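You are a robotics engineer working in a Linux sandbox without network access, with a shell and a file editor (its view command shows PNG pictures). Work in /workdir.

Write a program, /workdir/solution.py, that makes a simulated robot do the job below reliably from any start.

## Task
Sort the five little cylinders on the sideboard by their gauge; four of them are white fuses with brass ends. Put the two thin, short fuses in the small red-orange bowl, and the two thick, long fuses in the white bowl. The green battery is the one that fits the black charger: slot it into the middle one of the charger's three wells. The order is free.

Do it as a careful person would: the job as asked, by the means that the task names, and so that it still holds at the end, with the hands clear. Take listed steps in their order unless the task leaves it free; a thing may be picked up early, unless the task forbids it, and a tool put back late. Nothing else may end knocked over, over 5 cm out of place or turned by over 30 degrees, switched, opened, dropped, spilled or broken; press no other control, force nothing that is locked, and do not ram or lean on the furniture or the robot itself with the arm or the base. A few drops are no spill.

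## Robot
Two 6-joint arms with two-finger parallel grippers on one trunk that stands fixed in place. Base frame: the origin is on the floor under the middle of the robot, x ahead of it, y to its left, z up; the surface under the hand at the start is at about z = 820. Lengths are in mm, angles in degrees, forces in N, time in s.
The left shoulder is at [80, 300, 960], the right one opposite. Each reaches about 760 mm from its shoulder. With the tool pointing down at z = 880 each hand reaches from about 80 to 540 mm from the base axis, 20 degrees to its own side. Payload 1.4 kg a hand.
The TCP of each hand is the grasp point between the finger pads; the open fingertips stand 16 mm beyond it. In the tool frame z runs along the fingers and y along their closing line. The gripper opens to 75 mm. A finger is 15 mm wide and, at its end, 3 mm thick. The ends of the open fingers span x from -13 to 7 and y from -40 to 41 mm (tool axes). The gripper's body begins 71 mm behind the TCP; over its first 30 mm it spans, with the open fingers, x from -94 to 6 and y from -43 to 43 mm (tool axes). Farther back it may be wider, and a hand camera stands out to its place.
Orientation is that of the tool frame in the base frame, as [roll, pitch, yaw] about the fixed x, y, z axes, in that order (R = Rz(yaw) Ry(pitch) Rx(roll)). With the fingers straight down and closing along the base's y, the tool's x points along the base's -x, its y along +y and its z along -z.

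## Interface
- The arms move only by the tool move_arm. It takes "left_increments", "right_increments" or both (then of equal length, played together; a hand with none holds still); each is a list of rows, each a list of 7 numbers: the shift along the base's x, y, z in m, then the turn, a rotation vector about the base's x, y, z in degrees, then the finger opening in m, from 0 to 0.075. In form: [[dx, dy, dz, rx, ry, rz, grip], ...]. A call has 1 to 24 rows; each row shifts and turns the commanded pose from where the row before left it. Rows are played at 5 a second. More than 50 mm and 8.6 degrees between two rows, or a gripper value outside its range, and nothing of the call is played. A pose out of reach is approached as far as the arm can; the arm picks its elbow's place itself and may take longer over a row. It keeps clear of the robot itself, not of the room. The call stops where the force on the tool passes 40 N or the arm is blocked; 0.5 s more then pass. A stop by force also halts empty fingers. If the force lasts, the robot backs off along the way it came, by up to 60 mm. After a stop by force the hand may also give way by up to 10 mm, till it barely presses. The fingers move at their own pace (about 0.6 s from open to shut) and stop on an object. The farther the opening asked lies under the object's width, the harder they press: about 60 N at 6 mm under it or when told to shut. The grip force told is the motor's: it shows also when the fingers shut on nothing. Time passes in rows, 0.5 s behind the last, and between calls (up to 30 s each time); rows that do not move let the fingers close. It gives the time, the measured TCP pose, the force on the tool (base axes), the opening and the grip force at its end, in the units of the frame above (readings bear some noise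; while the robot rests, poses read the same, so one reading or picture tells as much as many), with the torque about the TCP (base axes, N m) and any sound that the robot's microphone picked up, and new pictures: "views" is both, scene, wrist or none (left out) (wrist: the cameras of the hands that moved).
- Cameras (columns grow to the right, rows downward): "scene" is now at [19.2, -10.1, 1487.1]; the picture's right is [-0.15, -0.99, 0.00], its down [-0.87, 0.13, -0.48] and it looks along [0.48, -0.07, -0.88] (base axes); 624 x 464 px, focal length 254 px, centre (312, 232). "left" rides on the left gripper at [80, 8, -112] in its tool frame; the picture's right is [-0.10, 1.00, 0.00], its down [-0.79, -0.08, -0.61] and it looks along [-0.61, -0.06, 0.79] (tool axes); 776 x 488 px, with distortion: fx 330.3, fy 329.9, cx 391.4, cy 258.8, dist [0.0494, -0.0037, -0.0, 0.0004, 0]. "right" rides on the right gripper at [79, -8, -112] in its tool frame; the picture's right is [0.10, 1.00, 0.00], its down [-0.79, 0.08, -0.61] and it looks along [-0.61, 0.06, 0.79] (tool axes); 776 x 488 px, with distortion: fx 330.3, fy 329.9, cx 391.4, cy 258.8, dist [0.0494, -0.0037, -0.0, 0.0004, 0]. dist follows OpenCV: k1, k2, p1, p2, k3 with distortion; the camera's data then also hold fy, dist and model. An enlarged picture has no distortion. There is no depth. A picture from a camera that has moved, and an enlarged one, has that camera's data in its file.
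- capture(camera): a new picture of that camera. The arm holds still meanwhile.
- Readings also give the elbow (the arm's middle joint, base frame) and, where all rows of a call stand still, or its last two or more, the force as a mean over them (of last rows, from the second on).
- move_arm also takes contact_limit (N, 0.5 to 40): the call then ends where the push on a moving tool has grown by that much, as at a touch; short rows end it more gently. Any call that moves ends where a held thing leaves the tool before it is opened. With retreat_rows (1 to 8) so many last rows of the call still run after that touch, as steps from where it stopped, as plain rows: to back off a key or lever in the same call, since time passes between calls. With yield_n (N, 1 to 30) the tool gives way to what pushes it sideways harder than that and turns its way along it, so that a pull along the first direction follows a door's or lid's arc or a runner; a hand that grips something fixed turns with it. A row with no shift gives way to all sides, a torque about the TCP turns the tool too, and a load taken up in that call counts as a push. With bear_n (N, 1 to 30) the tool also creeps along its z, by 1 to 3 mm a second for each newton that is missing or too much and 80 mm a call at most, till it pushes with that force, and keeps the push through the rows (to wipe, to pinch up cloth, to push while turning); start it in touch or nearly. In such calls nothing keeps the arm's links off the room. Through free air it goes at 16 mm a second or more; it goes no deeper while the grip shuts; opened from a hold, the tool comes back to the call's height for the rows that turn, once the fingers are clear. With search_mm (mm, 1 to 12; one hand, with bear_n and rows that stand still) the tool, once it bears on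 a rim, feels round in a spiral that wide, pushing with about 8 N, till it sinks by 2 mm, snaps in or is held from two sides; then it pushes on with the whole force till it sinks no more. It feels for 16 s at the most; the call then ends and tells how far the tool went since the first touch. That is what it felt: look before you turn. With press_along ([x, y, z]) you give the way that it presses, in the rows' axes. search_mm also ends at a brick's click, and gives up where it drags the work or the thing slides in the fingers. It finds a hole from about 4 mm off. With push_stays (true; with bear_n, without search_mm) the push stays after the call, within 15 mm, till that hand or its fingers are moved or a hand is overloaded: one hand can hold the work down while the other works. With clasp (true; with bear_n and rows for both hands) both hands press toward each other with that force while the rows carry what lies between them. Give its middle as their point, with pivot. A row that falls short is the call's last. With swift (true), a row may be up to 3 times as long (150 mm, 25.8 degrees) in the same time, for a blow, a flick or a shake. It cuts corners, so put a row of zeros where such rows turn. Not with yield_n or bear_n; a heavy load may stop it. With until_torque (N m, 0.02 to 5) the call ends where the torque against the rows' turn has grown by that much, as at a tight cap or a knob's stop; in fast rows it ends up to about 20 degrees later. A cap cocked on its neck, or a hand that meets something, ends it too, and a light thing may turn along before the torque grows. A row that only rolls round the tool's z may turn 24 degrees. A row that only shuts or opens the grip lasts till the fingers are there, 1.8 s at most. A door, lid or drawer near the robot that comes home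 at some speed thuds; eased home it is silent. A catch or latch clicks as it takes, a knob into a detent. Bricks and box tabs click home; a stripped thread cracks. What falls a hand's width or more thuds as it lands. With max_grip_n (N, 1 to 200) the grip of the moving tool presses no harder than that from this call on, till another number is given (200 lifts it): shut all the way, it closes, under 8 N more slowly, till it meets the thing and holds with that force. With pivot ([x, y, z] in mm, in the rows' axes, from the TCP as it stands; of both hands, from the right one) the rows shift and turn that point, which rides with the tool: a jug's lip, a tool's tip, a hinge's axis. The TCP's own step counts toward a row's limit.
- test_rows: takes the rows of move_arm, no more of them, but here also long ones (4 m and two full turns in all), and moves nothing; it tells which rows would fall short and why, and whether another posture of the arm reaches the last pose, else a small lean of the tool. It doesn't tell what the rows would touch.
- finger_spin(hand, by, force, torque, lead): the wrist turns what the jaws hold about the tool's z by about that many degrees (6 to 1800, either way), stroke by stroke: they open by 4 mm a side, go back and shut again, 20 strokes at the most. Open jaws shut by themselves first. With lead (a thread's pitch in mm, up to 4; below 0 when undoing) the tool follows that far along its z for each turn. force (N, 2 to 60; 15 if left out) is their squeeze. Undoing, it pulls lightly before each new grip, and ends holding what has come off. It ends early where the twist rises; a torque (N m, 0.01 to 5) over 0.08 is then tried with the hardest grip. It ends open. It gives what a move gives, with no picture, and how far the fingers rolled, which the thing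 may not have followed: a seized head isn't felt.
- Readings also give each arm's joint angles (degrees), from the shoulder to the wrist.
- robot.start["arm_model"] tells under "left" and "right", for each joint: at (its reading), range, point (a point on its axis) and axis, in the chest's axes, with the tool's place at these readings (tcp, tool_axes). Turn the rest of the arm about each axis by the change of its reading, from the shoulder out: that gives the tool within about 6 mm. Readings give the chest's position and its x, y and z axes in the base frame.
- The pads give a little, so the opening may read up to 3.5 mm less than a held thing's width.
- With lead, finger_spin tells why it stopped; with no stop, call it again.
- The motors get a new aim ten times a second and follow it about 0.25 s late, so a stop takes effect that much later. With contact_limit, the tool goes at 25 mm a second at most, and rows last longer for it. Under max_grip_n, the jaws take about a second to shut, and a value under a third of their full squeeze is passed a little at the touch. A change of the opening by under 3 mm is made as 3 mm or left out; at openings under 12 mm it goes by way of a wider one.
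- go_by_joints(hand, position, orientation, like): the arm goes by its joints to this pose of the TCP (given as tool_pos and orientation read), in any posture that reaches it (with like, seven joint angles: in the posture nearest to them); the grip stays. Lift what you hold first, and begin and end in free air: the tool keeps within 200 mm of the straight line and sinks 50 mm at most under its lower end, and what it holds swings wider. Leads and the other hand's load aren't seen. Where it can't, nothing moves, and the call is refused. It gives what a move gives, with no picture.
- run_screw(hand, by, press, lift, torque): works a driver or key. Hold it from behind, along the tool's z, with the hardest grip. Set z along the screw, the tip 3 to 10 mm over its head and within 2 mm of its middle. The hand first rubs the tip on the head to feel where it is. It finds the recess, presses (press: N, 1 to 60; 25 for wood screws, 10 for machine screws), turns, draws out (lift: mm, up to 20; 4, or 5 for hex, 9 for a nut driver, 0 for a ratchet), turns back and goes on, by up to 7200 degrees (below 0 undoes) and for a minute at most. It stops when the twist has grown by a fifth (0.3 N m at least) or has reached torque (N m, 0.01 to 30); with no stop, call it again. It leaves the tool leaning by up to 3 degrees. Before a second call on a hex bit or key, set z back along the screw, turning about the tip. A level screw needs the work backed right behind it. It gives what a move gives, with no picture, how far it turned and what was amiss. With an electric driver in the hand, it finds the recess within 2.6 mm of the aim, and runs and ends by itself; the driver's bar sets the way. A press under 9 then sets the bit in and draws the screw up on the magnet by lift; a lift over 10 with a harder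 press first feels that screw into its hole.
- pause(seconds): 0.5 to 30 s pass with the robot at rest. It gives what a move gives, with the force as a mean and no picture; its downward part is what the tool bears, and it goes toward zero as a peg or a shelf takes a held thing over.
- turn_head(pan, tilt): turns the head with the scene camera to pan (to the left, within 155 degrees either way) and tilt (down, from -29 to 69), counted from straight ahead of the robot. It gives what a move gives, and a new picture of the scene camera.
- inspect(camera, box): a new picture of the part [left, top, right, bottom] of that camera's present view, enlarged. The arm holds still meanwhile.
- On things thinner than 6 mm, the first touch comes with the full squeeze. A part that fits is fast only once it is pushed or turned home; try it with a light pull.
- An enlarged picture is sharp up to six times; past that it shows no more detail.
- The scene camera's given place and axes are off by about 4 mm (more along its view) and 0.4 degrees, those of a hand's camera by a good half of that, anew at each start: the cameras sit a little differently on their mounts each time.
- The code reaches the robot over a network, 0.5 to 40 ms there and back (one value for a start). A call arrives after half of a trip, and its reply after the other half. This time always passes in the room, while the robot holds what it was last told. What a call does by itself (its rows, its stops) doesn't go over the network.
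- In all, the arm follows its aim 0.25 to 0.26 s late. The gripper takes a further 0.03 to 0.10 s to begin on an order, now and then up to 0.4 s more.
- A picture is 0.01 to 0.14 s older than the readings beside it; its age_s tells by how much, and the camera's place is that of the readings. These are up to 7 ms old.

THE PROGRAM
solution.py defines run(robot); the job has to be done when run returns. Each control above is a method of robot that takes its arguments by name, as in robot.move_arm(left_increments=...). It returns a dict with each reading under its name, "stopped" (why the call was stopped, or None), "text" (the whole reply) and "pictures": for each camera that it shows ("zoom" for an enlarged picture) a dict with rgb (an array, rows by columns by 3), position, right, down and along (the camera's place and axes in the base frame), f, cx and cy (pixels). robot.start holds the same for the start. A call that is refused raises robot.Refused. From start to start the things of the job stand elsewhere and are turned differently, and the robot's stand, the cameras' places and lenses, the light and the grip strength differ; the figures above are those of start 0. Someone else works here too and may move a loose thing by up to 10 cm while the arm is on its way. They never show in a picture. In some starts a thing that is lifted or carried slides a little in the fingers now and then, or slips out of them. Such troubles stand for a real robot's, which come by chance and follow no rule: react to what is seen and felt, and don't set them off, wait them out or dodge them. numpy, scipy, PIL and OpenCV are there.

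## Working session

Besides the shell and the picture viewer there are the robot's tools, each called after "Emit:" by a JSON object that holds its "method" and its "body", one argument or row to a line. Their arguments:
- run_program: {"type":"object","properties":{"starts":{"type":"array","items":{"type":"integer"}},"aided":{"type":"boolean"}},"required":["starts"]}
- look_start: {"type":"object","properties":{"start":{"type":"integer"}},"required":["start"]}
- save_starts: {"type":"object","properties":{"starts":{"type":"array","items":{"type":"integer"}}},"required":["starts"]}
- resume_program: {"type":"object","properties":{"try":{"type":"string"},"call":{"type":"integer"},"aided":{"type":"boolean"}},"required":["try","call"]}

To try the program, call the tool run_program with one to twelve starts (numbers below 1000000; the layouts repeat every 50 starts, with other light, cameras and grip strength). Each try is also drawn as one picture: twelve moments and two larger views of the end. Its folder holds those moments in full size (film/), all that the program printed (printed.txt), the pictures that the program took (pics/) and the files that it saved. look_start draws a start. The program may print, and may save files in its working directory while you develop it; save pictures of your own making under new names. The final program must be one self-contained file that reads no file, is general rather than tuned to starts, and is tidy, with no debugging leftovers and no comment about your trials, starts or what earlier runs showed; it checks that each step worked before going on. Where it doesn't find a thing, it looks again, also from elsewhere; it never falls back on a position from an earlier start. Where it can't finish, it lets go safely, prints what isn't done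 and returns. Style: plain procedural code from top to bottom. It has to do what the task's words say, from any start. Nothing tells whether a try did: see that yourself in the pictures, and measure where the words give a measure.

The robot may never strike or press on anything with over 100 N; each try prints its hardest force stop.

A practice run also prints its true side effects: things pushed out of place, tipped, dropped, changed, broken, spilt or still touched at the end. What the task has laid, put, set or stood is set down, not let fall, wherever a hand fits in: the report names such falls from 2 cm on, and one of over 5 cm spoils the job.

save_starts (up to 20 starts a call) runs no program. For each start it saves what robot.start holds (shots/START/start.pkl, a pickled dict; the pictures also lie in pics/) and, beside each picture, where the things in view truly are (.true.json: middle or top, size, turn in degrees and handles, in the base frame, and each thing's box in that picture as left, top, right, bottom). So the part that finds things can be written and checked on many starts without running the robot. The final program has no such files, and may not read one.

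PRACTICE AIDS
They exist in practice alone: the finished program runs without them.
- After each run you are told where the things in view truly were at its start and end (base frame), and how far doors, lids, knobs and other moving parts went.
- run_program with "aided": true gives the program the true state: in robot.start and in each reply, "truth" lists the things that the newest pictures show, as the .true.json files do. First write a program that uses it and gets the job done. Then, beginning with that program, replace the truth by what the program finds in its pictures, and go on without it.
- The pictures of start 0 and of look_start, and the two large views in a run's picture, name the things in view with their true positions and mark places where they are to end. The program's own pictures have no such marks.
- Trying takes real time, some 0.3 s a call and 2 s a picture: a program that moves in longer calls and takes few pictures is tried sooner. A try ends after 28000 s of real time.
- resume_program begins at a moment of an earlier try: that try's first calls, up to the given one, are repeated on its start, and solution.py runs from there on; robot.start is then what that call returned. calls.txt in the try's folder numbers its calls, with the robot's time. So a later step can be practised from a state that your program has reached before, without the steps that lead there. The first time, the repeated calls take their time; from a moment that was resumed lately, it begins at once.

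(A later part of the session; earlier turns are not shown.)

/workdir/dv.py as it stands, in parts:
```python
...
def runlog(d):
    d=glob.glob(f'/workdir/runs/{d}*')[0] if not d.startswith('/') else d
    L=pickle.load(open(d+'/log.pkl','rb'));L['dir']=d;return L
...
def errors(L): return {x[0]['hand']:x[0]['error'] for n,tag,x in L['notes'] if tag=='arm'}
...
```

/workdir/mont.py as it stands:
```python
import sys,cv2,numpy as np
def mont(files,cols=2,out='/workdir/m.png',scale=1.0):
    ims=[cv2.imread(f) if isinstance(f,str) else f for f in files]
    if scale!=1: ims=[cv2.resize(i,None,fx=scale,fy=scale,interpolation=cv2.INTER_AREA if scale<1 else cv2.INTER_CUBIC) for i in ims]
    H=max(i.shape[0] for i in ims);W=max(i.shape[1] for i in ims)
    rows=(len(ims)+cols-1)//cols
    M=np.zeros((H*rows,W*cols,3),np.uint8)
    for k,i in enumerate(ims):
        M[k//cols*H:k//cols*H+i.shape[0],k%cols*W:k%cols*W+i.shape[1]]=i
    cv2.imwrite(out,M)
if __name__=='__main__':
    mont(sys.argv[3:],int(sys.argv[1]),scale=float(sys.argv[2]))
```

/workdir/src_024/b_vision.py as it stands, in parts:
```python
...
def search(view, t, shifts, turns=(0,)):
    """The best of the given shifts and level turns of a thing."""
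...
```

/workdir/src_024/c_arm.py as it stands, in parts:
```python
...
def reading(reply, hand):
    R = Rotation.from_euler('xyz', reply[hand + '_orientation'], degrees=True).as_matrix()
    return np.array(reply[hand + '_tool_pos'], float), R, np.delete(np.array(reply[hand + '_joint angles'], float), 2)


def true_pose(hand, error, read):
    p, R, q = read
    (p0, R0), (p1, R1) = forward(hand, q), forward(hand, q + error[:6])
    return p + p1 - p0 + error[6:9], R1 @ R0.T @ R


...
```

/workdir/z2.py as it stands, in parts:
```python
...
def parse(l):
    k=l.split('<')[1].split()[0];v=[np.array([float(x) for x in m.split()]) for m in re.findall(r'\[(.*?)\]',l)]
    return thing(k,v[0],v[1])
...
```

```bash
cd /workdir && cat > z9.py <<'E'
from dv import *
for d in sorted(glob.glob('/workdir/runs/0[12][0-9]_*')):
    if not os.path.exists(d+'/log.pkl'): continue
    out=open(d+'/out.txt').read().split('\n')
    idx=[i for i,l in enumerate(out) if ' feed_in' in l]
    if not idx: continue
    L=runlog(d);E=errors(L)
    for i in idx:
        n1=int(out[i].split()[0]);n0=int(next(l for l in out[i-1::-1] if 'centre_over' in l).split()[0])
        err=np.array([float(x) for x in out[i].split('[')[1].split(']')[0].split()])
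        P=[]
        for n in range(n0,n1+1):
            name,k,r=L['calls'][n-1]
            h=[x[:-11] for x in k if x.endswith('_increments')]
            if not h: continue
            h=h[0];P.append(true_pose(h,E[h],reading(r,h))[0])
        P=np.array(P);O=P-P[-1]+err
        m=(O[:,2]<-1)&(O[:,2]>-8)
        print(os.path.basename(d),len(O),'depth %.0f'%-err[2],' '.join('%.1f@%.0f'%(np.hypot(*o[:2]),-o[2]) for o in O[m]))
E
python3 z9.py
```

```text
011_start1 25 depth 1 
011_start1 16 depth 2 0.3@1 1.3@2 4.3@2 4.0@2
011_start1 17 depth 25 1.5@4
011_start2 14 depth 6 0.2@3 0.3@5 2.1@6 3.0@6
011_start2 12 depth 8 0.1@3 0.3@6 1.7@8 3.0@8
011_start2 12 depth 8 1.1@2 0.5@4 2.6@7 4.0@7 3.7@8
011_start2 14 depth 25 0.5@3 0.8@6 0.6@7
011_start3 6 depth 25 
011_start4 7 depth 6 0.6@3 0.2@5 3.0@5 5.5@6
011_start4 8 depth 7 0.8@3 0.8@5 2.9@5 3.5@7 3.5@7
011_start4 8 depth 7 1.3@2 1.7@4 0.7@6 1.9@7 3.3@7
011_start4 10 depth 2 2.4@1 1.5@2 1.3@2 2.7@2 2.8@2 2.6@2 2.6@2
011_start4 10 depth 2 1.5@1 1.5@1 1.5@1 1.3@1 1.4@2
011_start4 7 depth 3 0.6@2 0.4@2 0.3@2 0.2@3 1.3@3 1.6@3
011_start4 5 depth 7 1.2@1 1.1@5 2.2@7 3.8@7 4.4@7
011_start4 8 depth 8 0.5@1 1.3@2 0.3@3 0.2@6 2.7@8 3.4@8
011_start4 9 depth 7 0.3@3 0.7@6 3.1@6 3.5@7
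011_start4 10 depth 25 0.9@2 0.4@2 0.2@2 0.5@2 0.7@5
011_start5 12 depth 23 1.2@1 0.9@2 0.2@1 1.1@7
011_start6 9 depth 24 0.3@2 1.2@7
011_start7 9 depth 24 0.6@1 0.8@4 1.0@8
011_start8 9 depth 23 1.4@3 0.9@4 1.1@5
013_start10 12 depth 23 1.9@4 1.6@3 1.2@5
013_start11 10 depth 23 0.1@2 0.8@3 0.6@6
013_start12 10 depth 23 1.1@3 1.4@3 1.0@4
013_start13 17 depth 24 1.6@3 1.2@2 1.2@2 1.0@6
013_start15 16 depth 24 0.4@2 0.2@5
013_start16 12 depth 24 1.1@2 0.4@5
013_start17 10 depth 23 0.4@2 0.3@3 0.8@7
013_start18 12 depth 24 0.7@3 0.4@4
013_start19 16 depth 24 0.6@1
013_start20 11 depth 23 1.2@4
013_start9 6 depth 22 1.3@6 1.6@3 1.2@5 1.1@8
014_start14 12 depth 22 0.5@3 0.7@4
015_start14 10 depth 24 1.2@1 0.4@2
015_start21 11 depth 24 0.8@3 1.7@8
015_start22 15 depth 25 0.6@2 0.3@4 0.8@7
015_start23 12 depth 24 0.3@3 0.9@7
015_start24 10 depth 4 0.5@2 0.8@2 2.3@3 2.8@3 2.7@4
015_start24 13 depth 22 0.5@2 0.2@6
015_start25 11 depth 25 1.0@2 0.7@7
015_start26 10 depth 25 0.8@3 0.4@6
015_start27 9 depth 22 0.9@2
015_start28 11 depth 25 1.1@2 0.7@4
015_start29 12 depth 22 0.8@2 0.4@2 0.2@7
016_start51 20 depth 23 0.8@3 0.9@4 0.6@8
016_start53 12 depth 24 0.2@3 0.1@7
016_start59 10 depth 25 0.8@4 0.2@6
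016_start65 15 depth 24 0.9@4 2.3@5
016_start66 12 depth 24 1.2@3 1.0@3 1.5@6
016_start73 11 depth 24 0.5@2 0.8@7
018_start23 10 depth 25 0.7@2 0.7@5
018_start51 11 depth 25 0.9@4 1.7@7
018_start53 11 depth 23 1.1@1 1.0@3 0.6@8
018_start56 10 depth 23 0.7@3 1.7@3 0.3@7
018_start59 10 depth 22 0.7@2 0.9@5
018_start61 12 depth 22 0.5@2 0.2@4 0.3@4
018_start62 10 depth 22 0.1@2 0.7@5
018_start77 13 depth 23 0.5@1 0.4@3 0.5@5
021_start41 12 depth 24 0.5@1 0.8@4
021_start44 17 depth 25 1.0@1 1.9@1 0.2@1 0.4@1
021_start48 11 depth 25 0.3@2 2.4@4 1.0@7
021_start49 15 depth 23 2.4@6
022_start101 8 depth 23 0.4@1
022_start104 10 depth 23 1.2@1 0.7@3 1.0@4
022_start105 10 depth 26 0.2@2 0.4@2 0.8@5 0.5@5 1.8@4 1.4@3 0.2@8
022_start112 11 depth 22 1.4@1 1.5@1 0.7@7
022_start119 14 depth 22 0.5@4
022_start121 10 depth 24 0.7@1 0.3@5
022_start127 14 depth 23 0.7@4
022_start94 14 depth 26 0.5@4 0.6@5 1.0@4 1.5@6 1.5@8
023_start103 14 depth 24 0.8@1 1.1@6
023_start107 15 depth 25 0.5@6
023_start110 10 depth 25 3.4@1 2.3@7
023_start115 11 depth 23 0.4@1 0.7@1 0.6@1 0.4@2 0.3@2 0.8@2 0.4@4
023_start116 16 depth 24 0.7@1 0.8@1 0.9@2 0.3@5
023_start151 7 depth 22 1.3@6 0.8@8 0.9@8
023_start154 9 depth 24 0.8@4
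023_start155 5 depth 22 0.9@7 0.2@5 1.0@7
024_start124 11 depth 23 0.4@3 0.8@4 0.6@8
024_start144 15 depth 2 1.6@1 0.5@2 0.9@2 1.6@3 2.1@3 3.4@3 3.0@2
024_start144 20 depth 26 0.4@3 0.5@5
024_start148 10 depth 23 0.5@3 0.6@4 0.9@3 1.0@4 2.2@6
024_start149 13 depth 1 1.8@1 2.0@1 1.7@1 1.8@1
024_start149 14 depth 23 0.7@1 1.6@3 0.8@6
024_start153 15 depth 3 1.1@3 2.0@2 2.6@3 2.8@3 2.7@2 2.6@3
024_start153 20 depth 23 1.5@2 1.1@2 1.2@3 0.2@4 0.8@7
024_start157 8 depth 23 1.5@7
024_start160 14 depth 24 1.5@3 0.2@6 1.7@4 1.0@6
024_start169 16 depth 24 1.7@2 1.0@3 0.8@7
```

```bash
cd /workdir && ./mk.sh final && cp solution.py solution_025.py && awk 'length>120' solution.py | wc -l && python3 - <<'E'
import ast,re
s=open('solution.py').read();t=ast.parse(s)
names=[n.name for n in t.body if isinstance(n,(ast.FunctionDef,ast.ClassDef))]
for n in t.body:
    if isinstance(n,ast.Assign):
        names+=[x.id for x in ast.walk(n.targets[0]) if isinstance(x,ast.Name)]
    if isinstance(n,(ast.Import,ast.ImportFrom)): names+=[a.asname or a.name for a in n.names]
print('unused:',[n for n in names if len(re.findall(r'\b'+n+r'\b',s))<2])
for f in ast.walk(t):
    if isinstance(f,ast.FunctionDef):
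        st={x.id for x in ast.walk(f) if isinstance(x,ast.Name) and isinstance(x.ctx,ast.Store)}|{a.arg for a in f.args.args}
        ld={x.id for x in ast.walk(f) if isinstance(x,ast.Name) and isinstance(x.ctx,ast.Load)}
        if st-ld-{'_'}: print(f.name,st-ld-{'_'})
print([l for l in s.split('\n') if re.search(r'open\(|pickle|truth|print\(|imwrite|debug|TODO',l)])
E
cat src/b_vision.py
```

```text
1606 solution.py
0
unused: ['run']
["            print(f'Setback: {trouble}.')", "            print(f'The hands are not clear yet: {trouble}.')", '        print(f"{\'Not done\' if kind in short else \'Done\'}: {task}.")']

# ---------------------------------------------------------------- pictures

def view_of(picture):
    """A picture without distortion, with its camera's pose and a mask of what can be trusted."""
    rgb, f = picture['rgb'], picture['f']
    clear = np.full(rgb.shape[:2], 255, np.uint8)
    if 'dist' in picture:
        plain = np.array([[f, 0, picture['cx']], [0, f, picture['cy']], [0, 0, 1]])
        lens = plain.copy()
        lens[1, 1] = picture['fy']
        rgb, clear = (cv2.undistort(m, lens, np.array(picture['dist'], float), None, plain) for m in (rgb, clear))
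    clear = cv2.erode(clear // 255, np.ones((7, 7), np.uint8), borderValue=0)
    u, _, v = np.linalg.svd(np.column_stack([picture['right'], picture['down'], picture['along']]))
    return {'rgb': rgb, 'clear': clear, 'tints': {}, 'p': np.array(picture['position'], float), 'R': u @ v,
            'f': f, 'centre': np.array([picture['cx'], picture['cy']]) - 0.5}


def project(view, P):
    d = (P - view['p']) @ view['R']
    return view['centre'] + view['f'] * d[..., :2] / np.maximum(d[..., 2:], 1)


def on_plane(view, pixels, z):
    flat = (pixels - view['centre']) / view['f']
    d = np.concatenate([flat, np.ones(flat.shape[:-1] + (1,))], -1) @ view['R'].T
    return view['p'] + d * (z - view['p'][2]) / np.minimum(d[..., 2:], -1e-3)


def sample(image, pixels, degree=1, mode='nearest'):
    return map_coordinates(image, [pixels[..., 1], pixels[..., 0]], order=degree, mode=mode)


def visible(view, P):
    return sample(view['clear'], project(view, P), 0, 'constant') > 0


def hide(view, P):
    """Take the convex body with the corners P out of what the view is trusted for."""
    hull = cv2.convexHull(np.clip(project(view, P), -5000, 5000).astype(np.int32))
    cv2.fillConvexPoly(view['clear'], hull, 0)
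    cv2.polylines(view['clear'], [hull], True, 0, int(view['f'] / 35))


def tint(view, name):
    """A map of how much each pixel has of a colour; a clear edge is a step of about one."""
    if name not in view['tints']:
        r, g, b = cv2.split(cv2.GaussianBlur(view['rgb'].astype(np.float32), (0, 0), 0.8))
        top = np.maximum(np.maximum(r, g), b) + 40
        if name == 'brass':
            m = np.clip(10 * (np.minimum(g, r) - b - 0.33 * np.maximum(r - b, 0)) / top - 0.3, 0, 1)
        elif name == 'green':
            m = np.clip((g - r) / top / 0.3, 0, 1) * (b - g < 0.4 * (g - r) + 2)
        elif name == 'red':
            m = np.clip((r - g - 0.17 * top) / 45, 0, 1)
        elif name == 'light':
            m = 1.5 * np.log(np.minimum(np.minimum(r, g), b) + 60)
        elif name == 'dark':
            m = -2 * np.log(top)
        else:
            m = 4 * (b - r) / top - 0.6 * np.log(top)
        view['tints'][name] = m.astype(np.float32)
    return view['tints'][name]


def tube_outline(eye, t, start, end, ends, count):
    """The outline of a stretch of a cylinder: its points, their tangents and their outward normals.

    Of the two ends, 'face' counts the end face in, 'band' only the mantle, None leaves the end out.
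    """
    c, a, radius = t['c'], t['a'], TUBES[t['kind']][0]
    toward = eye - c - a * ((eye - c) @ a)
    grazing = np.arccos(min(radius / max(np.linalg.norm(toward), 1), 0.99))
    toward = unit(toward)
    across = np.cross(a, toward)
    along = np.linspace(start, end, count + 2)[1:-1, None]
    P, T, N = [], [], []
    for angle in (grazing, -grazing):
        out = np.cos(angle) * toward + np.sin(angle) * across
        P.append(c + a * along + radius * out)
        T.append(np.tile(a, (count, 1)))
        N.append(np.tile(out, (count, 1)))
    for place, axial, how in ((start, -a, ends[0]), (end, a, ends[1])):
        if how:
            far_rim = how == 'face' and (eye - c - a * place) @ axial > 0
            angle = np.linspace(-0.9, 0.9, 6)[:, None] + np.pi * far_rim
            out = np.cos(angle) * toward + np.sin(angle) * across
            P.append(c + a * place + radius * out)
            T.append(np.cos(angle) * across - np.sin(angle) * toward)
            N.append(unit(axial + out * far_rim))
    return np.vstack(P), np.vstack(T), np.vstack(N)


def wells_outline():
    y, side, along = grid((-WELL_PITCH, 0, WELL_PITCH), range(0, 360, 90), np.linspace(-0.75, 0.75, 6))
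    N, T = heading(side), heading(side + 90)
    return np.outer(y, [0, 1, 0]) + WELL_HALF * (N + along[:, None] * T), T, N


def box_outline(eye, box, rounding, count):
    """The outline of a box with rounded edges, without its foot, in the box's own axes."""
    middle, half = box.mean(0), np.ptp(box, axis=0) / 2 - rounding
    faces = np.vstack([heading(np.arange(0.0, 360, 90)), UP])
    P, T, N = [], [], []
    for i, j in ((0, 1), (1, 2), (2, 3), (3, 0), (0, 4), (1, 4), (2, 4), (3, 4)):
        edge = middle + half * (faces[i] + faces[j])
        if ((eye - edge) @ faces[i]) * ((eye - edge) @ faces[j]) < 0:
            along = np.cross(faces[i], faces[j])
            out = unit(np.cross(along, eye - edge))
            out *= np.sign(out @ (faces[i] + faces[j]))
            steps = np.linspace(-0.8, 0.8, count if j == 4 else 3)[:, None]
            P.append(edge + rounding * out + steps * half * along)
            T.append(np.tile(along, (len(steps), 1)))
            N.append(np.tile(out, (len(steps), 1)))
    return [np.vstack(rows + [np.zeros((0, 3))]) for rows in (P, T, N)]


def charger_axes(charger):
    return np.column_stack([charger['a'], np.cross(UP, charger['a']), UP])


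def outline(eye, t):
    """The parts of a thing's outline as seen from eye: (tint inside, points, tangents, normals)."""
    kind = t['kind']
    if kind in CAPS:
        half = TUBES[kind][1]
        body = half - CAPS[kind]
        return [('brass', *tube_outline(eye, t, -half, -body, ('face', 'band'), 5)),
                ('brass', *tube_outline(eye, t, body, half, ('band', 'face'), 5)),
                ('light', *tube_outline(eye, t, -body, body, (None, None), 6))]
    if kind == 'battery':
        sunk = t['a'][2] > 0.9 and t.get('in_well')
        start = CHARGER_TOP + 3 - t['c'][2] if sunk else -SLEEVE
        return [('green', *tube_outline(eye, t, start, SLEEVE, (None if sunk else 'band', 'band'), 16))]
    if kind in BOWLS:
        radius, height = BOWLS[kind]
        N = heading(bearing(t['c'] - eye) + np.arange(-180.0, 180, 5))
        P = t['c'] + height * UP + radius * N
        if kind == 'red':
            knee = t['c'] + KNEE[1] * height * UP + KNEE[0] * radius * N
            wall = np.cross(np.cross(UP, N), P - knee)
            P = np.where(np.sum((eye - P) * wall, 1, keepdims=True) > 0, knee, P)
        thirds = np.array_split(np.arange(len(P)), 3)
        return [('red' if kind == 'red' else 'light', P[i], np.cross(UP, N[i]), N[i]) for i in thirds]
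    axes = charger_axes(t)
    eye = (eye - t['c']) @ axes
    parts = [('dark', *wells_outline()), ('slate', *box_outline(eye, CHARGER_BOX, 1.0, 10)),
             ('red', *box_outline(eye, SWITCH_BOX, 1.5, 4))]
    return [(name, t['c'] + P @ axes.T, T @ axes.T, N @ axes.T) for name, P, T, N in parts if len(P)]


def likeness(view, t, shifts=np.zeros((1, 3))):
    """How well the picture shows the thing's outline, from 0 to 1, for each shift of the thing."""
    margin = 3.0 if t['kind'] in BOWLS else 2.0
    logs = []
    for name, P, _, N in outline(view['p'], t):
        P = P + shifts[:, None]
        image = tint(view, name)
        inner, outer = (sample(image, project(view, P + way * margin * N)) for way in (-1, 1))
        seen = visible(view, P)
        mean = np.sum(np.clip((inner - outer) / 0.6, -0.5, 1) * seen, 1) / np.maximum(seen.sum(1), 0.5 * len(N))
        least = 0.02
        if name == 'light' and t['kind'] in CAPS:  # a white body has no outline against glare
            least = 0.2 + 0.4 * np.mean(inner > WHITE, 1)
        logs.append(np.log(np.maximum(mean, least)))
    return np.exp(np.mean(logs, 0))


def edges(view, t, reach):
    """The picture's edges within reach (mm) of the thing's outline: points, pixels, pixel normals."""
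    found = []
    reach = max(2.0, np.ceil(reach * view['f'] / np.linalg.norm(t['c'] - view['p'])))
    offsets = np.arange(-reach - 3, reach + 3.1, 0.5)
    for name, P, T, N in outline(view['p'], t):
        pixel = project(view, P)
        tangent = unit(project(view, P + 0.1 * T) - pixel)
        normal = tangent[:, ::-1] * [1, -1]
        normal *= np.sign(np.sum(normal * (project(view, P + 0.1 * N) - pixel), 1))[:, None]
        line = pixel[:, None] + normal[:, None] * offsets[:, None]
        profile = sum(sample(tint(view, name), line + k * tangent[:, None]) for k in (-1, 0, 1)) / 3
        fall = -8 * gaussian_filter1d(profile, 2, axis=1, order=1)
        peak = (fall >= np.roll(fall, 1, 1)) & (fall >= np.roll(fall, -1, 1))
        merit = (fall * peak * np.exp(-0.5 * (offsets / reach) ** 2))[:, 6:-6]
        i, k = np.arange(len(P)), np.argmax(merit, 1) + 6
        before, top, after = fall[i, k - 1], fall[i, k], fall[i, k + 1]
        offset = offsets[k] + 0.25 * (before - after) / np.minimum(before - 2 * top + after, -1e-9)
        good = (merit.max(1) > 0.15) & visible(view, P)
        found.append((P[good], (pixel + normal * offset[:, None])[good], normal[good]))
    return [np.vstack(column) for column in zip(*found)]


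def misfit(view, P, pixels, normals, tolerance, swell=0.0):
    """How far the points lie off their edges, which blur has shifted outward by swell pixels.

    It counts in about pixels, and little beyond the tolerance (mm).
    """
    scale = np.linalg.norm(P - view['p'], axis=1) / view['f']
    off = np.sum((project(view, P) - pixels) * normals, 1) + swell
    return soften(off * scale, tolerance) / np.hypot(scale, 0.3)


def refine(views, t, freedom, reaches=(3, 1.5, 1), axes=np.eye(3)):
    """Fit a thing to the pictures' edges; freedom is its leeway in shift and turn along the axes."""
    def motion(x):
        return axes @ (x[:6] * freedom)[:3], spin(axes @ (x[:6] * freedom)[3:])

    def residuals(x):
        shift, turn = motion(x)
        return np.concatenate([x] + [0.5 * misfit(view, t['c'] + shift + P @ turn.T, pixels, normals, reach / 2, swell)
                                     for swell, (view, P, pixels, normals) in zip(x[6:], matches)])

    x = np.zeros(6 + len(views))
    shift, turn = motion(x)
    for reach in reaches:
        matches = []
        for view in views:
            P, pixels, normals = edges(view, dict(t, c=t['c'] + shift, a=turn @ t['a']), reach)
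            matches.append((view, (P - t['c'] - shift) @ turn, pixels, normals))
        x = least_squares(residuals, x, ftol=1e-4).x
        shift, turn = motion(x)
    t = dict(t, c=t['c'] + shift, a=turn @ t['a'])
    return dict(t, score=max(likeness(view, t)[0] for view in views))


def level_shifts(span, step):
    steps = np.arange(-span, span + 0.01, step)
    return np.column_stack(grid(steps, steps, [0]))


def search(view, t, shifts, turns=(0,)):
    """The best of the given shifts and level turns of a thing."""
    best = dict(t, score=-1)
    for turn in turns:
        turned = dict(t, a=about(2, turn) @ t['a'])
        scores = likeness(view, turned, shifts)
        if scores.max() > best['score']:
            best = dict(turned, c=t['c'] + shifts[np.argmax(scores)], score=scores.max())
    return best


def patches(view, mask, z, smallest, largest, step):
    """For each patch of a mask with a fitting area (mm2), places all over it on the plane z."""
    count, labels, stats, middles = cv2.connectedComponentsWithStats(mask.astype(np.uint8) & view['clear'])
    for i in range(1, count):
        middle = on_plane(view, middles[i], z)
        area = stats[i, cv2.CC_STAT_AREA] * (np.linalg.norm(middle - view['p']) / view['f']) ** 2
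        if smallest < area < largest and 250 < middle[0] < 850 and abs(middle[1]) < 650:
            places = on_plane(view, np.argwhere(labels == i)[:, ::-1].astype(float), z)
            places[:, :2] = np.round(places[:, :2] / step) * step
            yield np.unique(places.round(1), axis=0)


def candidates(view, t, places, anchor, turns):
    """For each level turn, the best pose of the thing that has its point anchor at one of the places."""
    middle = places.mean(0)
    for turn in turns:
        R = about(2, turn)
        yield search(view, dict(t, c=middle - R @ anchor, a=R @ t['a']), places - middle)


def axis_points(t, count=9):
    radius, half = TUBES[t['kind']]
    return t['c'] + np.linspace(radius - half, half - radius, count)[:, None] * t['a']


def overlap(one, other, count=9):
    """Whether two finds claim the same place; with a count of 2, cylinders do so only by their ends."""
    if one['kind'] not in TUBES or other['kind'] not in TUBES:
        return one['kind'] == other['kind']
    gap = np.linalg.norm((axis_points(one, count)[:, None] - axis_points(other, count))[..., :2], axis=-1).min()
    return gap < 0.7 * (TUBES[one['kind']][0] + TUBES[other['kind']][0])


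def confirm(view, guesses, freedom, least):
    """Refine the better guesses and keep those that stand the test."""
    found = []
    for guess in sorted(guesses, key=lambda t: -t['score'])[:60]:
        if guess['score'] > 0.6 * least and not any(overlap(guess, t) for t in found):
            t = refine([view], guess, freedom, (4, 2, 1))
            if t['score'] > least:
                found.append(t)
    return found


def find_fuses(view):
    guesses = []
    for kind, cap in CAPS.items():
        radius, half = TUBES[kind]
        mask = cv2.GaussianBlur(tint(view, 'brass'), (0, 0), 1.5) > 0.4
        for places in patches(view, mask, TABLE + radius, 0.4 * radius * cap, 9 * radius * cap, 2.5):
            guesses += candidates(view, thing(kind, UP, [1, 0, 0]), places, [half - cap / 2, 0, 0], range(0, 360, 10))
    return confirm(view, guesses, (10, 10, 0.1, 0.1, 0.1, 20), 0.55)


def find_fuses_in(view, bowl):
    """Guesses at the fuses in a bowl, by their brass alone, as touching ones have no clear outline."""
    def cover(start, end, aside):
        along, across = grid(np.linspace(start, end, 6)[1:-1], radius * np.array(aside))
        P = t['c'] + 0.5 * radius * UP + np.outer(along, t['a']) + np.outer(across, np.cross(UP, t['a']))
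        return sample(brass, project(view, P + shifts[:, None])).mean(1)

    highlight = 2 * int(2.5 * view['f'] / np.linalg.norm(bowl['c'] - view['p'])) + 1
    brass = cv2.morphologyEx(tint(view, 'brass') * view['clear'], cv2.MORPH_CLOSE, np.ones((highlight, highlight)))
    guesses, shifts = [], level_shifts(30, 1.5)
    for kind, cap in CAPS.items():
        radius, half = TUBES[kind]
        for turn in range(0, 180, 6):
            t = thing(kind, bowl['c'] + 2 * radius * UP, heading(turn))
            caps = [cover(way * half, way * (half - cap), (-0.5, 0, 0.5)) for way in (-1, 1)]
            beside = [cover(half, half - cap, [side]) + cover(-half, cap - half, [side]) for side in (-1.3, 1.3)]
            score = np.min(caps, 0) - cover(cap - half, half - cap, [0]) - 0.2 * np.min(beside, 0)
            guesses += [dict(t, c=t['c'] + shifts[i], score=score[i]) for i in np.flatnonzero(score > 0.5)]
    return guesses


def find_battery(view, floor=TABLE):
    mask = cv2.GaussianBlur(tint(view, 'green'), (0, 0), 1.5) > 0.4
    found = []
    for height, axis, turns in ((25, UP, [0]), (7, [1, 0, 0], range(0, 180, 10))):
        guesses = []
        for places in patches(view, mask, floor + height, 80, 1500, 2):
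            guesses += candidates(view, thing('battery', UP, axis), places, np.zeros(3), turns)
        found += confirm(view, guesses, (10, 10, 0.1, 0.1, 0.1, 20), 0.55)
    return found


def nub_contrast(view, c, a):
    """How clearly the picture shows a nub standing out of the battery's end along a."""
    sight = unit(c + SLEEVE * a - view['p'])
    along, aside = np.meshgrid(np.arange(2.6, 3.7, 0.2), np.arange(-3.5, 3.6, 0.25), indexing='ij')
    along = along + SLEEVE + 6 * max(sight @ a, 0)
    P = c + along[..., None] * a + aside[..., None] * unit(np.cross(a, sight))
    profile = sample(tint(view, 'light'), project(view, P)).mean(0)
    return np.abs(np.diff(profile)).sum() - abs(profile[-1] - profile[0])


def find_bowls(view):
    light = tint(view, 'light')
    masks = {'red': cv2.GaussianBlur(tint(view, 'red'), (0, 0), 0.02 * view['f']) > 0.3,
             'white': cv2.GaussianBlur(light, (0, 0), 3) > np.percentile(light, 99) - 0.8}
    guesses = []
    for kind, (_, height) in BOWLS.items():
        for places in patches(view, masks[kind], TABLE + height, 2500, 1e6, 3):
            guesses += candidates(view, thing(kind, UP), places, height * UP, [0])
    return confirm(view, guesses, (10, 10, 0.1, 0.1, 0.1, 0.1), 0.45)


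def find_charger(view):
    switch = SWITCH_BOX.mean(0)
    guesses = []
    for places in patches(view, tint(view, 'red') > 0.5, CHARGER_TOP + switch[2], 60, 400, 2):
        guesses += candidates(view, thing('charger', UP, [1, 0, 0]), places, switch, range(0, 360, 5))
    return confirm(view, guesses, (10, 10, 0.1, 0.1, 0.1, 10), 0.5)
```

Emit:
{"method": "run_program", "body": {
  "starts": [200,202,206,208,211,213,214,217,220,223,225,226],
  "aided": false
}}

```text
start 200: the program ran to its end; ended at 448 s after 267 calls; force stops 0; side effects: none; picture: runs/025_start200/film.png
truly, at the start (base frame, mm): 30 A cartridge fuse middle [430.0, -138.0, 827.0], turned 7.0 degrees; salsa bowl middle [451.0, -296.0, 842.0], turned -140.0 degrees; 30 A cartridge fuse middle [478.0, -65.0, 827.0], turned -3.0 degrees; 60 A cartridge fuse middle [515.0, -171.0, 830.0], turned -75.0 degrees; soup bowl middle [473.0, 263.0, 852.0], turned 18.0 degrees; 60 A cartridge fuse middle [492.0, 106.0, 830.0], turned -92.0 degrees; rechargeable battery middle [535.0, -95.0, 845.0], turned -120.0 degrees; charger well 2 top [650.0, 20.0, 832.0], turned -90.0 degrees; key card middle [490.0, 530.0, 821.0], turned 102.0 degrees; games drawer middle [546.0, -90.0, 713.0], slid to 0.0 (shut 0.0, open 312.0); router middle [730.0, -280.0, 905.0], turned -90.0 degrees; sideboard top drawer middle [537.0, 417.0, 652.0], slid to 0.0 (shut 0.0, open 312.0); safe door middle [520.0, -640.0, 942.0], turned to 0.0 degrees (shut 0.0, open 100.0); charger switch middle [612.0, 0.0, 863.0], slid to 0.0 (shut 0.0, open 14.0); bedding drawer middle [545.0, -607.0, 713.0], slid to 0.0 (shut 0.0, open 312.0); mosquito vaporiser middle [680.0, 240.0, 835.0], turned -90.0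 degrees
truly, at the end (base frame, mm): 30 A cartridge fuse middle [451.0, -282.0, 834.0], turned 91.0 degrees; salsa bowl middle [451.0, -296.0, 842.0], turned -140.0 degrees; 30 A cartridge fuse middle [450.0, -297.0, 834.0], turned -91.0 degrees; 60 A cartridge fuse middle [473.0, 283.0, 845.0], turned 79.0 degrees; soup bowl middle [473.0, 263.0, 852.0], turned 18.0 degrees; 60 A cartridge fuse middle [474.0, 259.0, 839.0], turned -95.0 degrees; rechargeable battery middle [649.0, 21.0, 857.0], turned -115.0 degrees; charger well 2 top [650.0, 20.0, 832.0], turned -90.0 degrees; safe key 1 middle [509.0, -576.0, 970.0], slid to -0.0 (shut 0.0, open 2.0); key card middle [490.0, 530.0, 821.0], turned 102.0 degrees; safe key 4 middle [509.0, -576.0, 938.0], slid to -0.0 (shut 0.0, open 2.0); safe key 7 middle [509.0, -576.0, 906.0], slid to -0.0 (shut 0.0, open 2.0); safe key 2 middle [509.0, -610.0, 970.0], slid to -0.0 (shut 0.0, open 2.0); safe key C middle [509.0, -576.0, 874.0], slid to -0.0 (shut 0.0, open 2.0); safe key 5 middle [509.0, -610.0, 938.0], slid to -0.0 (shut 0.0, open 2.0); safe key 8 middle [509.0, -610.0, 906.0], slid to -0.0 (shut 0.0, open 2.0)
truly, parts that move: games drawer slides from 0 (shut) to 312 (open) mm: 0 at the start, 0 to 0 on the way, 0 at the end; sideboard top drawer slides from 0 (shut) to 312 (open) mm: 0 at the start, 0 to 0 on the way, 0 at the end; safe door turns from 0 (shut) to 100 (open) degrees: 0 at the start, 0 to 0 on the way, 0 at the end; charger switch slides from 0 (shut) to 14 (open) mm: 0 at the start, 0 to 0 on the way, 0 at the end; bedding drawer slides from 0 (shut) to 312 (open) mm: 0 at the start, 0 to 0 on the way, 0 at the end; safe key 1 slides from 0 (shut) to 2 (open) mm: -0 at the start, -0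 to -0 on the way, -0 at the end; safe key 4 slides from 0 (shut) to 2 (open) mm: -0 at the start, -0 to -0 on the way, -0 at the end; safe key 7 slides from 0 (shut) to 2 (open) mm: -0 at the start, -0 to -0 on the way, -0 at the end
Done: both thin fuses in the red bowl.
Done: both thick fuses in the white bowl.
Done: the battery in the charger's middle well.

start 202: the program ran to its end; ended at 410 s after 247 calls; force stops 0; side effects: none; picture: runs/025_start202/film.png
truly, at the start (base frame, mm): 30 A cartridge fuse middle [436.0, -309.0, 827.0], turned -143.0 degrees; salsa bowl middle [545.0, -312.0, 842.0], turned -159.0 degrees; 30 A cartridge fuse middle [451.0, 96.0, 827.0], turned 75.0 degrees; 60 A cartridge fuse middle [452.0, -156.0, 830.0], turned -138.0 degrees; soup bowl middle [524.0, 307.0, 852.0], turned 96.0 degrees; 60 A cartridge fuse middle [546.0, 42.0, 830.0], turned 26.0 degrees; rechargeable battery middle [413.0, -27.0, 845.0], turned 158.0 degrees; charger well 2 top [650.0, -30.0, 832.0], turned -90.0 degrees; key card middle [490.0, 480.0, 821.0], turned 102.0 degrees; games drawer middle [546.0, -140.0, 713.0], slid to 0.0 (shut 0.0, open 312.0); sideboard top drawer middle [537.0, 367.0, 652.0], slid to 0.0 (shut 0.0, open 312.0); mosquito vaporiser middle [680.0, 190.0, 835.0], turned -90.0 degrees; router middle [730.0, -330.0, 905.0], turned -90.0 degrees; dynamo torch middle [697.0, 431.0, 840.0], turned -100.0 degrees; charger switch middle [612.0, -50.0, 863.0], slid to 0.0 (shut 0.0, open 14.0); battery charger middle [640.0, -30.0, 838.0], turned -90.0 degrees
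truly, at the end (base frame, mm): 30 A cartridge fuse middle [543.0, -306.0, 834.0], turned 90.0 degrees; salsa bowl middle [545.0, -316.0, 842.0], turned -158.0 degrees; 30 A cartridge fuse middle [543.0, -326.0, 834.0], turned 78.0 degrees; 60 A cartridge fuse middle [526.0, 290.0, 843.0], turned -84.0 degrees; soup bowl middle [524.0, 307.0, 852.0], turned 96.0 degrees; 60 A cartridge fuse middle [523.0, 311.0, 840.0], turned 95.0 degrees; rechargeable battery middle [649.0, -29.0, 857.0], turned 172.0 degrees; charger well 2 top [650.0, -30.0, 832.0], turned -90.0 degrees; key card middle [490.0, 480.0, 821.0], turned 102.0 degrees; safe key 1 middle [509.0, -626.0, 970.0], slid to -0.0 (shut 0.0, open 2.0); safe key 4 middle [509.0, -626.0, 938.0], slid to -0.0 (shut 0.0, open 2.0); safe key 7 middle [509.0, -626.0, 906.0], slid to -0.0 (shut 0.0, open 2.0); safe key C middle [509.0, -626.0, 874.0], slid to -0.0 (shut 0.0, open 2.0); safe key 2 middle [509.0, -660.0, 970.0], slid to -0.0 (shut 0.0, open 2.0); safe key 5 middle [509.0, -660.0, 938.0], slid to -0.0 (shut 0.0, open 2.0); safe key 8 middle [509.0, -660.0, 906.0], slid to -0.0 (shut 0.0, open 2.0)
truly, parts that move: games drawer slides from 0 (shut) to 312 (open) mm: 0 at the start, 0 to 0 on the way, 0 at the end; sideboard top drawer slides from 0 (shut) to 312 (open) mm: 0 at the start, 0 to 0 on the way, 0 at the end; charger switch slides from 0 (shut) to 14 (open) mm: 0 at the start, 0 to 0 on the way, -0 at the end; safe door turns from 0 (shut) to 100 (open) degrees: 0 at the start, 0 to 0 on the way, 0 at the end; bedding drawer slides from 0 (shut) to 312 (open) mm: 0 at the start, 0 to 0 on the way, 0 at the end; torch switch slides from 0 (shut) to 14 (open) mm: 0 at the start, 0 to 0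 on the way, 0 at the end; vaporiser switch slides from 0 (shut) to 8 (open) mm: -0 at the start, -0 to -0 on the way, -0 at the end; safe key 1 slides from 0 (shut) to 2 (open) mm: -0 at the start, -0 to -0 on the way, -0 at the end
Setback: the thin fuse is not where it was.
Done: both thin fuses in the red bowl.
Done: both thick fuses in the white bowl.
Done: the battery in the charger's middle well.

start 206: the program ran to its end; ended at 474 s after 273 calls; force stops 0; side effects: none; picture: runs/025_start206/film.png
truly, at the start (base frame, mm): 30 A cartridge fuse middle [515.0, -33.0, 827.0], turned -178.0 degrees; salsa bowl middle [460.0, -245.0, 842.0], turned -112.0 degrees; 30 A cartridge fuse middle [387.0, 31.0, 827.0], turned -52.0 degrees; 60 A cartridge fuse middle [568.0, -102.0, 830.0], turned -109.0 degrees; soup bowl middle [437.0, 386.0, 852.0], turned 52.0 degrees; 60 A cartridge fuse middle [458.0, 120.0, 830.0], turned 144.0 degrees; rechargeable battery middle [402.0, -71.0, 845.0], turned -167.0 degrees; charger well 2 top [600.0, 20.0, 832.0], turned -90.0 degrees; key card middle [440.0, 530.0, 821.0], turned 102.0 degrees; router middle [680.0, -280.0, 905.0], turned -90.0 degrees; games drawer middle [496.0, -90.0, 713.0], slid to 0.0 (shut 0.0, open 312.0); sideboard top drawer middle [487.0, 417.0, 652.0], slid to 0.0 (shut 0.0, open 312.0); mosquito vaporiser middle [630.0, 240.0, 835.0], turned -90.0 degrees; charger switch middle [562.0, 0.0, 863.0], slid to 0.0 (shut 0.0, open 14.0); safe door middle [470.0, -640.0, 942.0], turned to 0.0 degrees (shut 0.0, open 100.0); torch switch middle [606.0, 488.0, 866.0], slid to 0.0 (shut 0.0, open 14.0)
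truly, at the end (base frame, mm): 30 A cartridge fuse middle [458.0, -233.0, 834.0], turned 102.0 degrees; salsa bowl middle [460.0, -245.0, 842.0], turned -112.0 degrees; 30 A cartridge fuse middle [459.0, -256.0, 834.0], turned 87.0 degrees; 60 A cartridge fuse middle [430.0, 399.0, 842.0], turned -84.0 degrees; soup bowl middle [437.0, 386.0, 852.0], turned 52.0 degrees; 60 A cartridge fuse middle [439.0, 380.0, 839.0], turned -84.0 degrees; rechargeable battery middle [599.0, 22.0, 857.0], turned -147.0 degrees; charger well 2 top [600.0, 20.0, 832.0], turned -90.0 degrees; safe key 1 middle [459.0, -576.0, 970.0], slid to -0.0 (shut 0.0, open 2.0); key card middle [440.0, 530.0, 821.0], turned 102.0 degrees; safe key 4 middle [459.0, -576.0, 938.0], slid to -0.0 (shut 0.0, open 2.0); safe key 7 middle [459.0, -576.0, 906.0], slid to -0.0 (shut 0.0, open 2.0); safe key 2 middle [459.0, -610.0, 970.0], slid to -0.0 (shut 0.0, open 2.0); safe key C middle [459.0, -576.0, 874.0], slid to -0.0 (shut 0.0, open 2.0); safe key 5 middle [459.0, -610.0, 938.0], slid to -0.0 (shut 0.0, open 2.0); safe key 8 middle [459.0, -610.0, 906.0], slid to -0.0 (shut 0.0, open 2.0)
truly, parts that move: games drawer slides from 0 (shut) to 312 (open) mm: 0 at the start, 0 to 0 on the way, 0 at the end; sideboard top drawer slides from 0 (shut) to 312 (open) mm: 0 at the start, 0 to 0 on the way, 0 at the end; charger switch slides from 0 (shut) to 14 (open) mm: 0 at the start, 0 to 0 on the way, 0 at the end; safe door turns from 0 (shut) to 100 (open) degrees: 0 at the start, 0 to 0 on the way, 0 at the end; torch switch slides from 0 (shut) to 14 (open) mm: 0 at the start, 0 to 0 on the way, 0 at the end; bedding drawer slides from 0 (shut) to 312 (open) mm: 0 at the start, 0 to 0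 on the way, 0 at the end; safe knob turns from 0 (shut) to 80 (open) degrees: 0 at the start, 0 to 0 on the way, 0 at the end; vaporiser switch slides from 0 (shut) to 8 (open) mm: -0 at the start, -0 to -0 on the way, -0 at the end
Setback: the thin fuse is not where it was.
Done: both thin fuses in the red bowl.
Done: both thick fuses in the white bowl.
Done: the battery in the charger's middle well.

start 208: the program ran to its end; ended at 435 s after 258 calls; force stops 0; side effects: none; picture: runs/025_start208/film.png
truly, at the start (base frame, mm): 30 A cartridge fuse middle [480.0, -117.0, 827.0], turned 145.0 degrees; salsa bowl middle [502.0, -269.0, 842.0], turned -112.0 degrees; 30 A cartridge fuse middle [452.0, 33.0, 827.0], turned 45.0 degrees; 60 A cartridge fuse middle [627.0, -142.0, 830.0], turned 145.0 degrees; soup bowl middle [489.0, 249.0, 852.0], turned 129.0 degrees; 60 A cartridge fuse middle [536.0, 45.0, 830.0], turned -176.0 degrees; rechargeable battery middle [493.0, -22.0, 845.0], turned 77.0 degrees; charger well 2 top [650.0, -30.0, 832.0], turned -90.0 degrees; key card middle [490.0, 480.0, 821.0], turned 102.0 degrees; games drawer middle [546.0, -140.0, 713.0], slid to 0.0 (shut 0.0, open 312.0); sideboard top drawer middle [537.0, 367.0, 652.0], slid to 0.0 (shut 0.0, open 312.0); mosquito vaporiser middle [680.0, 190.0, 835.0], turned -90.0 degrees; router middle [730.0, -330.0, 905.0], turned -90.0 degrees; charger switch middle [612.0, -50.0, 863.0], slid to 0.0 (shut 0.0, open 14.0); battery charger middle [640.0, -30.0, 838.0], turned -90.0 degrees; mosquito vaporiser cord middle [793.0, 200.0, 884.0]
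truly, at the end (base frame, mm): 30 A cartridge fuse middle [502.0, -283.0, 834.0], turned 93.0 degrees; salsa bowl middle [502.0, -269.0, 842.0], turned -112.0 degrees; 30 A cartridge fuse middle [501.0, -256.0, 834.0], turned 94.0 degrees; 60 A cartridge fuse middle [484.0, 236.0, 842.0], turned 81.0 degrees; soup bowl middle [489.0, 249.0, 852.0], turned 129.0 degrees; 60 A cartridge fuse middle [489.0, 256.0, 839.0], turned -98.0 degrees; rechargeable battery middle [650.0, -31.0, 857.0], turned 69.0 degrees; charger well 2 top [650.0, -30.0, 832.0], turned -90.0 degrees; key card middle [490.0, 480.0, 821.0], turned 102.0 degrees; safe key 1 middle [509.0, -626.0, 970.0], slid to -0.0 (shut 0.0, open 2.0); safe key 4 middle [509.0, -626.0, 938.0], slid to -0.0 (shut 0.0, open 2.0); safe key 7 middle [509.0, -626.0, 906.0], slid to -0.0 (shut 0.0, open 2.0); safe key C middle [509.0, -626.0, 874.0], slid to -0.0 (shut 0.0, open 2.0); safe key 2 middle [509.0, -660.0, 970.0], slid to -0.0 (shut 0.0, open 2.0); safe key 5 middle [509.0, -660.0, 938.0], slid to -0.0 (shut 0.0, open 2.0); safe key 8 middle [509.0, -660.0, 906.0], slid to -0.0 (shut 0.0, open 2.0)
truly, parts that move: games drawer slides from 0 (shut) to 312 (open) mm: 0 at the start, 0 to 0 on the way, 0 at the end; sideboard top drawer slides from 0 (shut) to 312 (open) mm: 0 at the start, 0 to 0 on the way, 0 at the end; charger switch slides from 0 (shut) to 14 (open) mm: 0 at the start, 0 to 0 on the way, 0 at the end; safe door turns from 0 (shut) to 100 (open) degrees: 0 at the start, 0 to 0 on the way, 0 at the end; bedding drawer slides from 0 (shut) to 312 (open) mm: 0 at the start, 0 to 0 on the way, 0 at the end; torch switch slides from 0 (shut) to 14 (open) mm: 0 at the start, 0 to 0 on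 the way, 0 at the end; vaporiser switch slides from 0 (shut) to 8 (open) mm: -0 at the start, -0 to -0 on the way, -0 at the end; safe key 1 slides from 0 (shut) to 2 (open) mm: -0 at the start, -0 to -0 on the way, -0 at the end
Done: both thin fuses in the red bowl.
Done: both thick fuses in the white bowl.
Done: the battery in the charger's middle well.

start 211: the program ran to its end; ended at 384 s after 225 calls; force stops 0; side effects: none; picture: runs/025_start211/film.png
truly, at the start (base frame, mm): 30 A cartridge fuse middle [457.0, -53.0, 827.0], turned 39.0 degrees; salsa bowl middle [476.0, -221.0, 842.0], turned 174.0 degrees; 30 A cartridge fuse middle [452.0, 46.0, 827.0], turned -101.0 degrees; 60 A cartridge fuse middle [535.0, -60.0, 830.0], turned -67.0 degrees; soup bowl middle [482.0, 232.0, 852.0], turned -3.0 degrees; 60 A cartridge fuse middle [512.0, 26.0, 830.0], turned -6.0 degrees; rechargeable battery middle [437.0, 2.0, 845.0], turned 66.0 degrees; charger well 2 top [650.0, 20.0, 832.0], turned -90.0 degrees; key card middle [490.0, 530.0, 821.0], turned 102.0 degrees; mosquito vaporiser middle [680.0, 240.0, 835.0], turned -90.0 degrees; sideboard top drawer middle [537.0, 417.0, 652.0], slid to 0.0 (shut 0.0, open 312.0); games drawer middle [546.0, -90.0, 713.0], slid to 0.0 (shut 0.0, open 312.0); router middle [730.0, -280.0, 905.0], turned -90.0 degrees; safe door middle [520.0, -640.0, 942.0], turned to 0.0 degrees (shut 0.0, open 100.0); charger switch middle [612.0, 0.0, 863.0], slid to 0.0 (shut 0.0, open 14.0); battery charger middle [640.0, 20.0, 838.0], turned -90.0 degrees
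truly, at the end (base frame, mm): 30 A cartridge fuse middle [473.0, -229.0, 834.0], turned 100.0 degrees; salsa bowl middle [476.0, -221.0, 842.0], turned 175.0 degrees; 30 A cartridge fuse middle [473.0, -209.0, 834.0], turned -72.0 degrees; 60 A cartridge fuse middle [556.0, 207.0, 843.0], turned -99.0 degrees; soup bowl middle [554.0, 193.0, 852.0], turned -2.0 degrees; 60 A cartridge fuse middle [553.0, 187.0, 840.0], turned 80.0 degrees; rechargeable battery middle [649.0, 21.0, 857.0], turned 77.0 degrees; charger well 2 top [650.0, 20.0, 832.0], turned -90.0 degrees; key card middle [490.0, 530.0, 821.0], turned 102.0 degrees; safe key 1 middle [509.0, -576.0, 970.0], slid to -0.0 (shut 0.0, open 2.0); safe key 4 middle [509.0, -576.0, 938.0], slid to -0.0 (shut 0.0, open 2.0); safe key 7 middle [509.0, -576.0, 906.0], slid to -0.0 (shut 0.0, open 2.0); safe key 2 middle [509.0, -610.0, 970.0], slid to -0.0 (shut 0.0, open 2.0); safe key C middle [509.0, -576.0, 874.0], slid to -0.0 (shut 0.0, open 2.0); safe key 5 middle [509.0, -610.0, 938.0], slid to -0.0 (shut 0.0, open 2.0); safe key 8 middle [509.0, -610.0, 906.0], slid to -0.0 (shut 0.0, open 2.0)
truly, parts that move: sideboard top drawer slides from 0 (shut) to 312 (open) mm: 0 at the start, 0 to 0 on the way, 0 at the end; games drawer slides from 0 (shut) to 312 (open) mm: 0 at the start, 0 to 0 on the way, 0 at the end; safe door turns from 0 (shut) to 100 (open) degrees: 0 at the start, 0 to 0 on the way, 0 at the end; charger switch slides from 0 (shut) to 14 (open) mm: 0 at the start, 0 to 0 on the way, 0 at the end; bedding drawer slides from 0 (shut) to 312 (open) mm: 0 at the start, 0 to 0 on the way, 0 at the end; vaporiser switch slides from 0 (shut) to 8 (open) mm: -0 at the start, -0 to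 -0 on the way, -0 at the end; safe key 1 slides from 0 (shut) to 2 (open) mm: -0 at the start, -0 to -0 on the way, -0 at the end; safe key 4 slides from 0 (shut) to 2 (open) mm: -0 at the start, -0 to -0 on the way, -0 at the end
Done: both thin fuses in the red bowl.
Done: both thick fuses in the white bowl.
Done: the battery in the charger's middle well.

start 213: the program ran to its end; ended at 433 s after 254 calls; force stops 0; side effects: none; picture: runs/025_start213/film.png
truly, at the start (base frame, mm): 30 A cartridge fuse middle [485.0, -229.0, 827.0], turned 17.0 degrees; salsa bowl middle [541.0, -326.0, 842.0], turned 9.0 degrees; 30 A cartridge fuse middle [507.0, -75.0, 827.0], turned 135.0 degrees; 60 A cartridge fuse middle [622.0, -154.0, 830.0], turned -133.0 degrees; soup bowl middle [528.0, 271.0, 852.0], turned -117.0 degrees; 60 A cartridge fuse middle [477.0, 53.0, 830.0], turned 25.0 degrees; rechargeable battery middle [557.0, -52.0, 845.0], turned -159.0 degrees; charger well 2 top [650.0, -30.0, 832.0], turned -90.0 degrees; key card middle [490.0, 480.0, 821.0], turned 102.0 degrees; games drawer middle [546.0, -140.0, 713.0], slid to 0.0 (shut 0.0, open 312.0); sideboard top drawer middle [537.0, 367.0, 652.0], slid to 0.0 (shut 0.0, open 312.0); mosquito vaporiser middle [680.0, 190.0, 835.0], turned -90.0 degrees; router middle [730.0, -330.0, 905.0], turned -90.0 degrees; charger switch middle [612.0, -50.0, 863.0], slid to 0.0 (shut 0.0, open 14.0); dynamo torch middle [697.0, 431.0, 840.0], turned -100.0 degrees; battery charger middle [640.0, -30.0, 838.0], turned -90.0 degrees
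truly, at the end (base frame, mm): 30 A cartridge fuse middle [537.0, -331.0, 834.0], turned -93.0 degrees; salsa bowl middle [541.0, -326.0, 842.0], turned 9.0 degrees; 30 A cartridge fuse middle [541.0, -314.0, 834.0], turned 92.0 degrees; 60 A cartridge fuse middle [523.0, 253.0, 845.0], turned -94.0 degrees; soup bowl middle [528.0, 271.0, 852.0], turned -117.0 degrees; 60 A cartridge fuse middle [527.0, 278.0, 840.0], turned 78.0 degrees; rechargeable battery middle [648.0, -29.0, 857.0], turned -161.0 degrees; charger well 2 top [650.0, -30.0, 832.0], turned -90.0 degrees; key card middle [490.0, 480.0, 821.0], turned 102.0 degrees; safe key 1 middle [509.0, -626.0, 970.0], slid to -0.0 (shut 0.0, open 2.0); safe key 4 middle [509.0, -626.0, 938.0], slid to -0.0 (shut 0.0, open 2.0); safe key 7 middle [509.0, -626.0, 906.0], slid to -0.0 (shut 0.0, open 2.0); safe key C middle [509.0, -626.0, 874.0], slid to -0.0 (shut 0.0, open 2.0); safe key 2 middle [509.0, -660.0, 970.0], slid to -0.0 (shut 0.0, open 2.0); safe key 5 middle [509.0, -660.0, 938.0], slid to -0.0 (shut 0.0, open 2.0); safe key 8 middle [509.0, -660.0, 906.0], slid to -0.0 (shut 0.0, open 2.0)
truly, parts that move: games drawer slides from 0 (shut) to 312 (open) mm: 0 at the start, 0 to 0 on the way, 0 at the end; sideboard top drawer slides from 0 (shut) to 312 (open) mm: 0 at the start, 0 to 0 on the way, 0 at the end; charger switch slides from 0 (shut) to 14 (open) mm: 0 at the start, 0 to 0 on the way, 0 at the end; safe door turns from 0 (shut) to 100 (open) degrees: 0 at the start, 0 to 0 on the way, 0 at the end; bedding drawer slides from 0 (shut) to 312 (open) mm: 0 at the start, 0 to 0 on the way, 0 at the end; torch switch slides from 0 (shut) to 14 (open) mm: 0 at the start, 0 to 0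 on the way, 0 at the end; vaporiser switch slides from 0 (shut) to 8 (open) mm: -0 at the start, -0 to -0 on the way, -0 at the end; safe key 1 slides from 0 (shut) to 2 (open) mm: -0 at the start, -0 to -0 on the way, -0 at the end
Done: both thin fuses in the red bowl.
Done: both thick fuses in the white bowl.
Done: the battery in the charger's middle well.

start 214: the program ran to its end; ended at 431 s after 261 calls; force stops 0; side effects: none; picture: runs/025_start214/film.png
truly, at the start (base frame, mm): 30 A cartridge fuse middle [515.0, -207.0, 827.0], turned 69.0 degrees; salsa bowl middle [581.0, -338.0, 842.0], turned 29.0 degrees; 30 A cartridge fuse middle [573.0, -90.0, 827.0], turned -90.0 degrees; 60 A cartridge fuse middle [624.0, -149.0, 830.0], turned 87.0 degrees; soup bowl middle [539.0, 303.0, 852.0], turned 13.0 degrees; 60 A cartridge fuse middle [480.0, 133.0, 830.0], turned 3.0 degrees; rechargeable battery middle [460.0, -167.0, 845.0], turned 151.0 degrees; charger well 2 top [700.0, -30.0, 832.0], turned -90.0 degrees; key card middle [540.0, 480.0, 821.0], turned 102.0 degrees; vaporiser switch middle [674.0, 190.0, 832.0], slid to -0.0 (shut 0.0, open 8.0); games drawer middle [596.0, -140.0, 713.0], slid to 0.0 (shut 0.0, open 312.0); sideboard top drawer middle [587.0, 367.0, 652.0], slid to 0.0 (shut 0.0, open 312.0); mosquito vaporiser middle [730.0, 190.0, 835.0], turned -90.0 degrees; charger switch middle [662.0, -50.0, 863.0], slid to 0.0 (shut 0.0, open 14.0); dynamo torch middle [747.0, 431.0, 840.0], turned -100.0 degrees; router middle [780.0, -330.0, 905.0], turned -90.0 degrees
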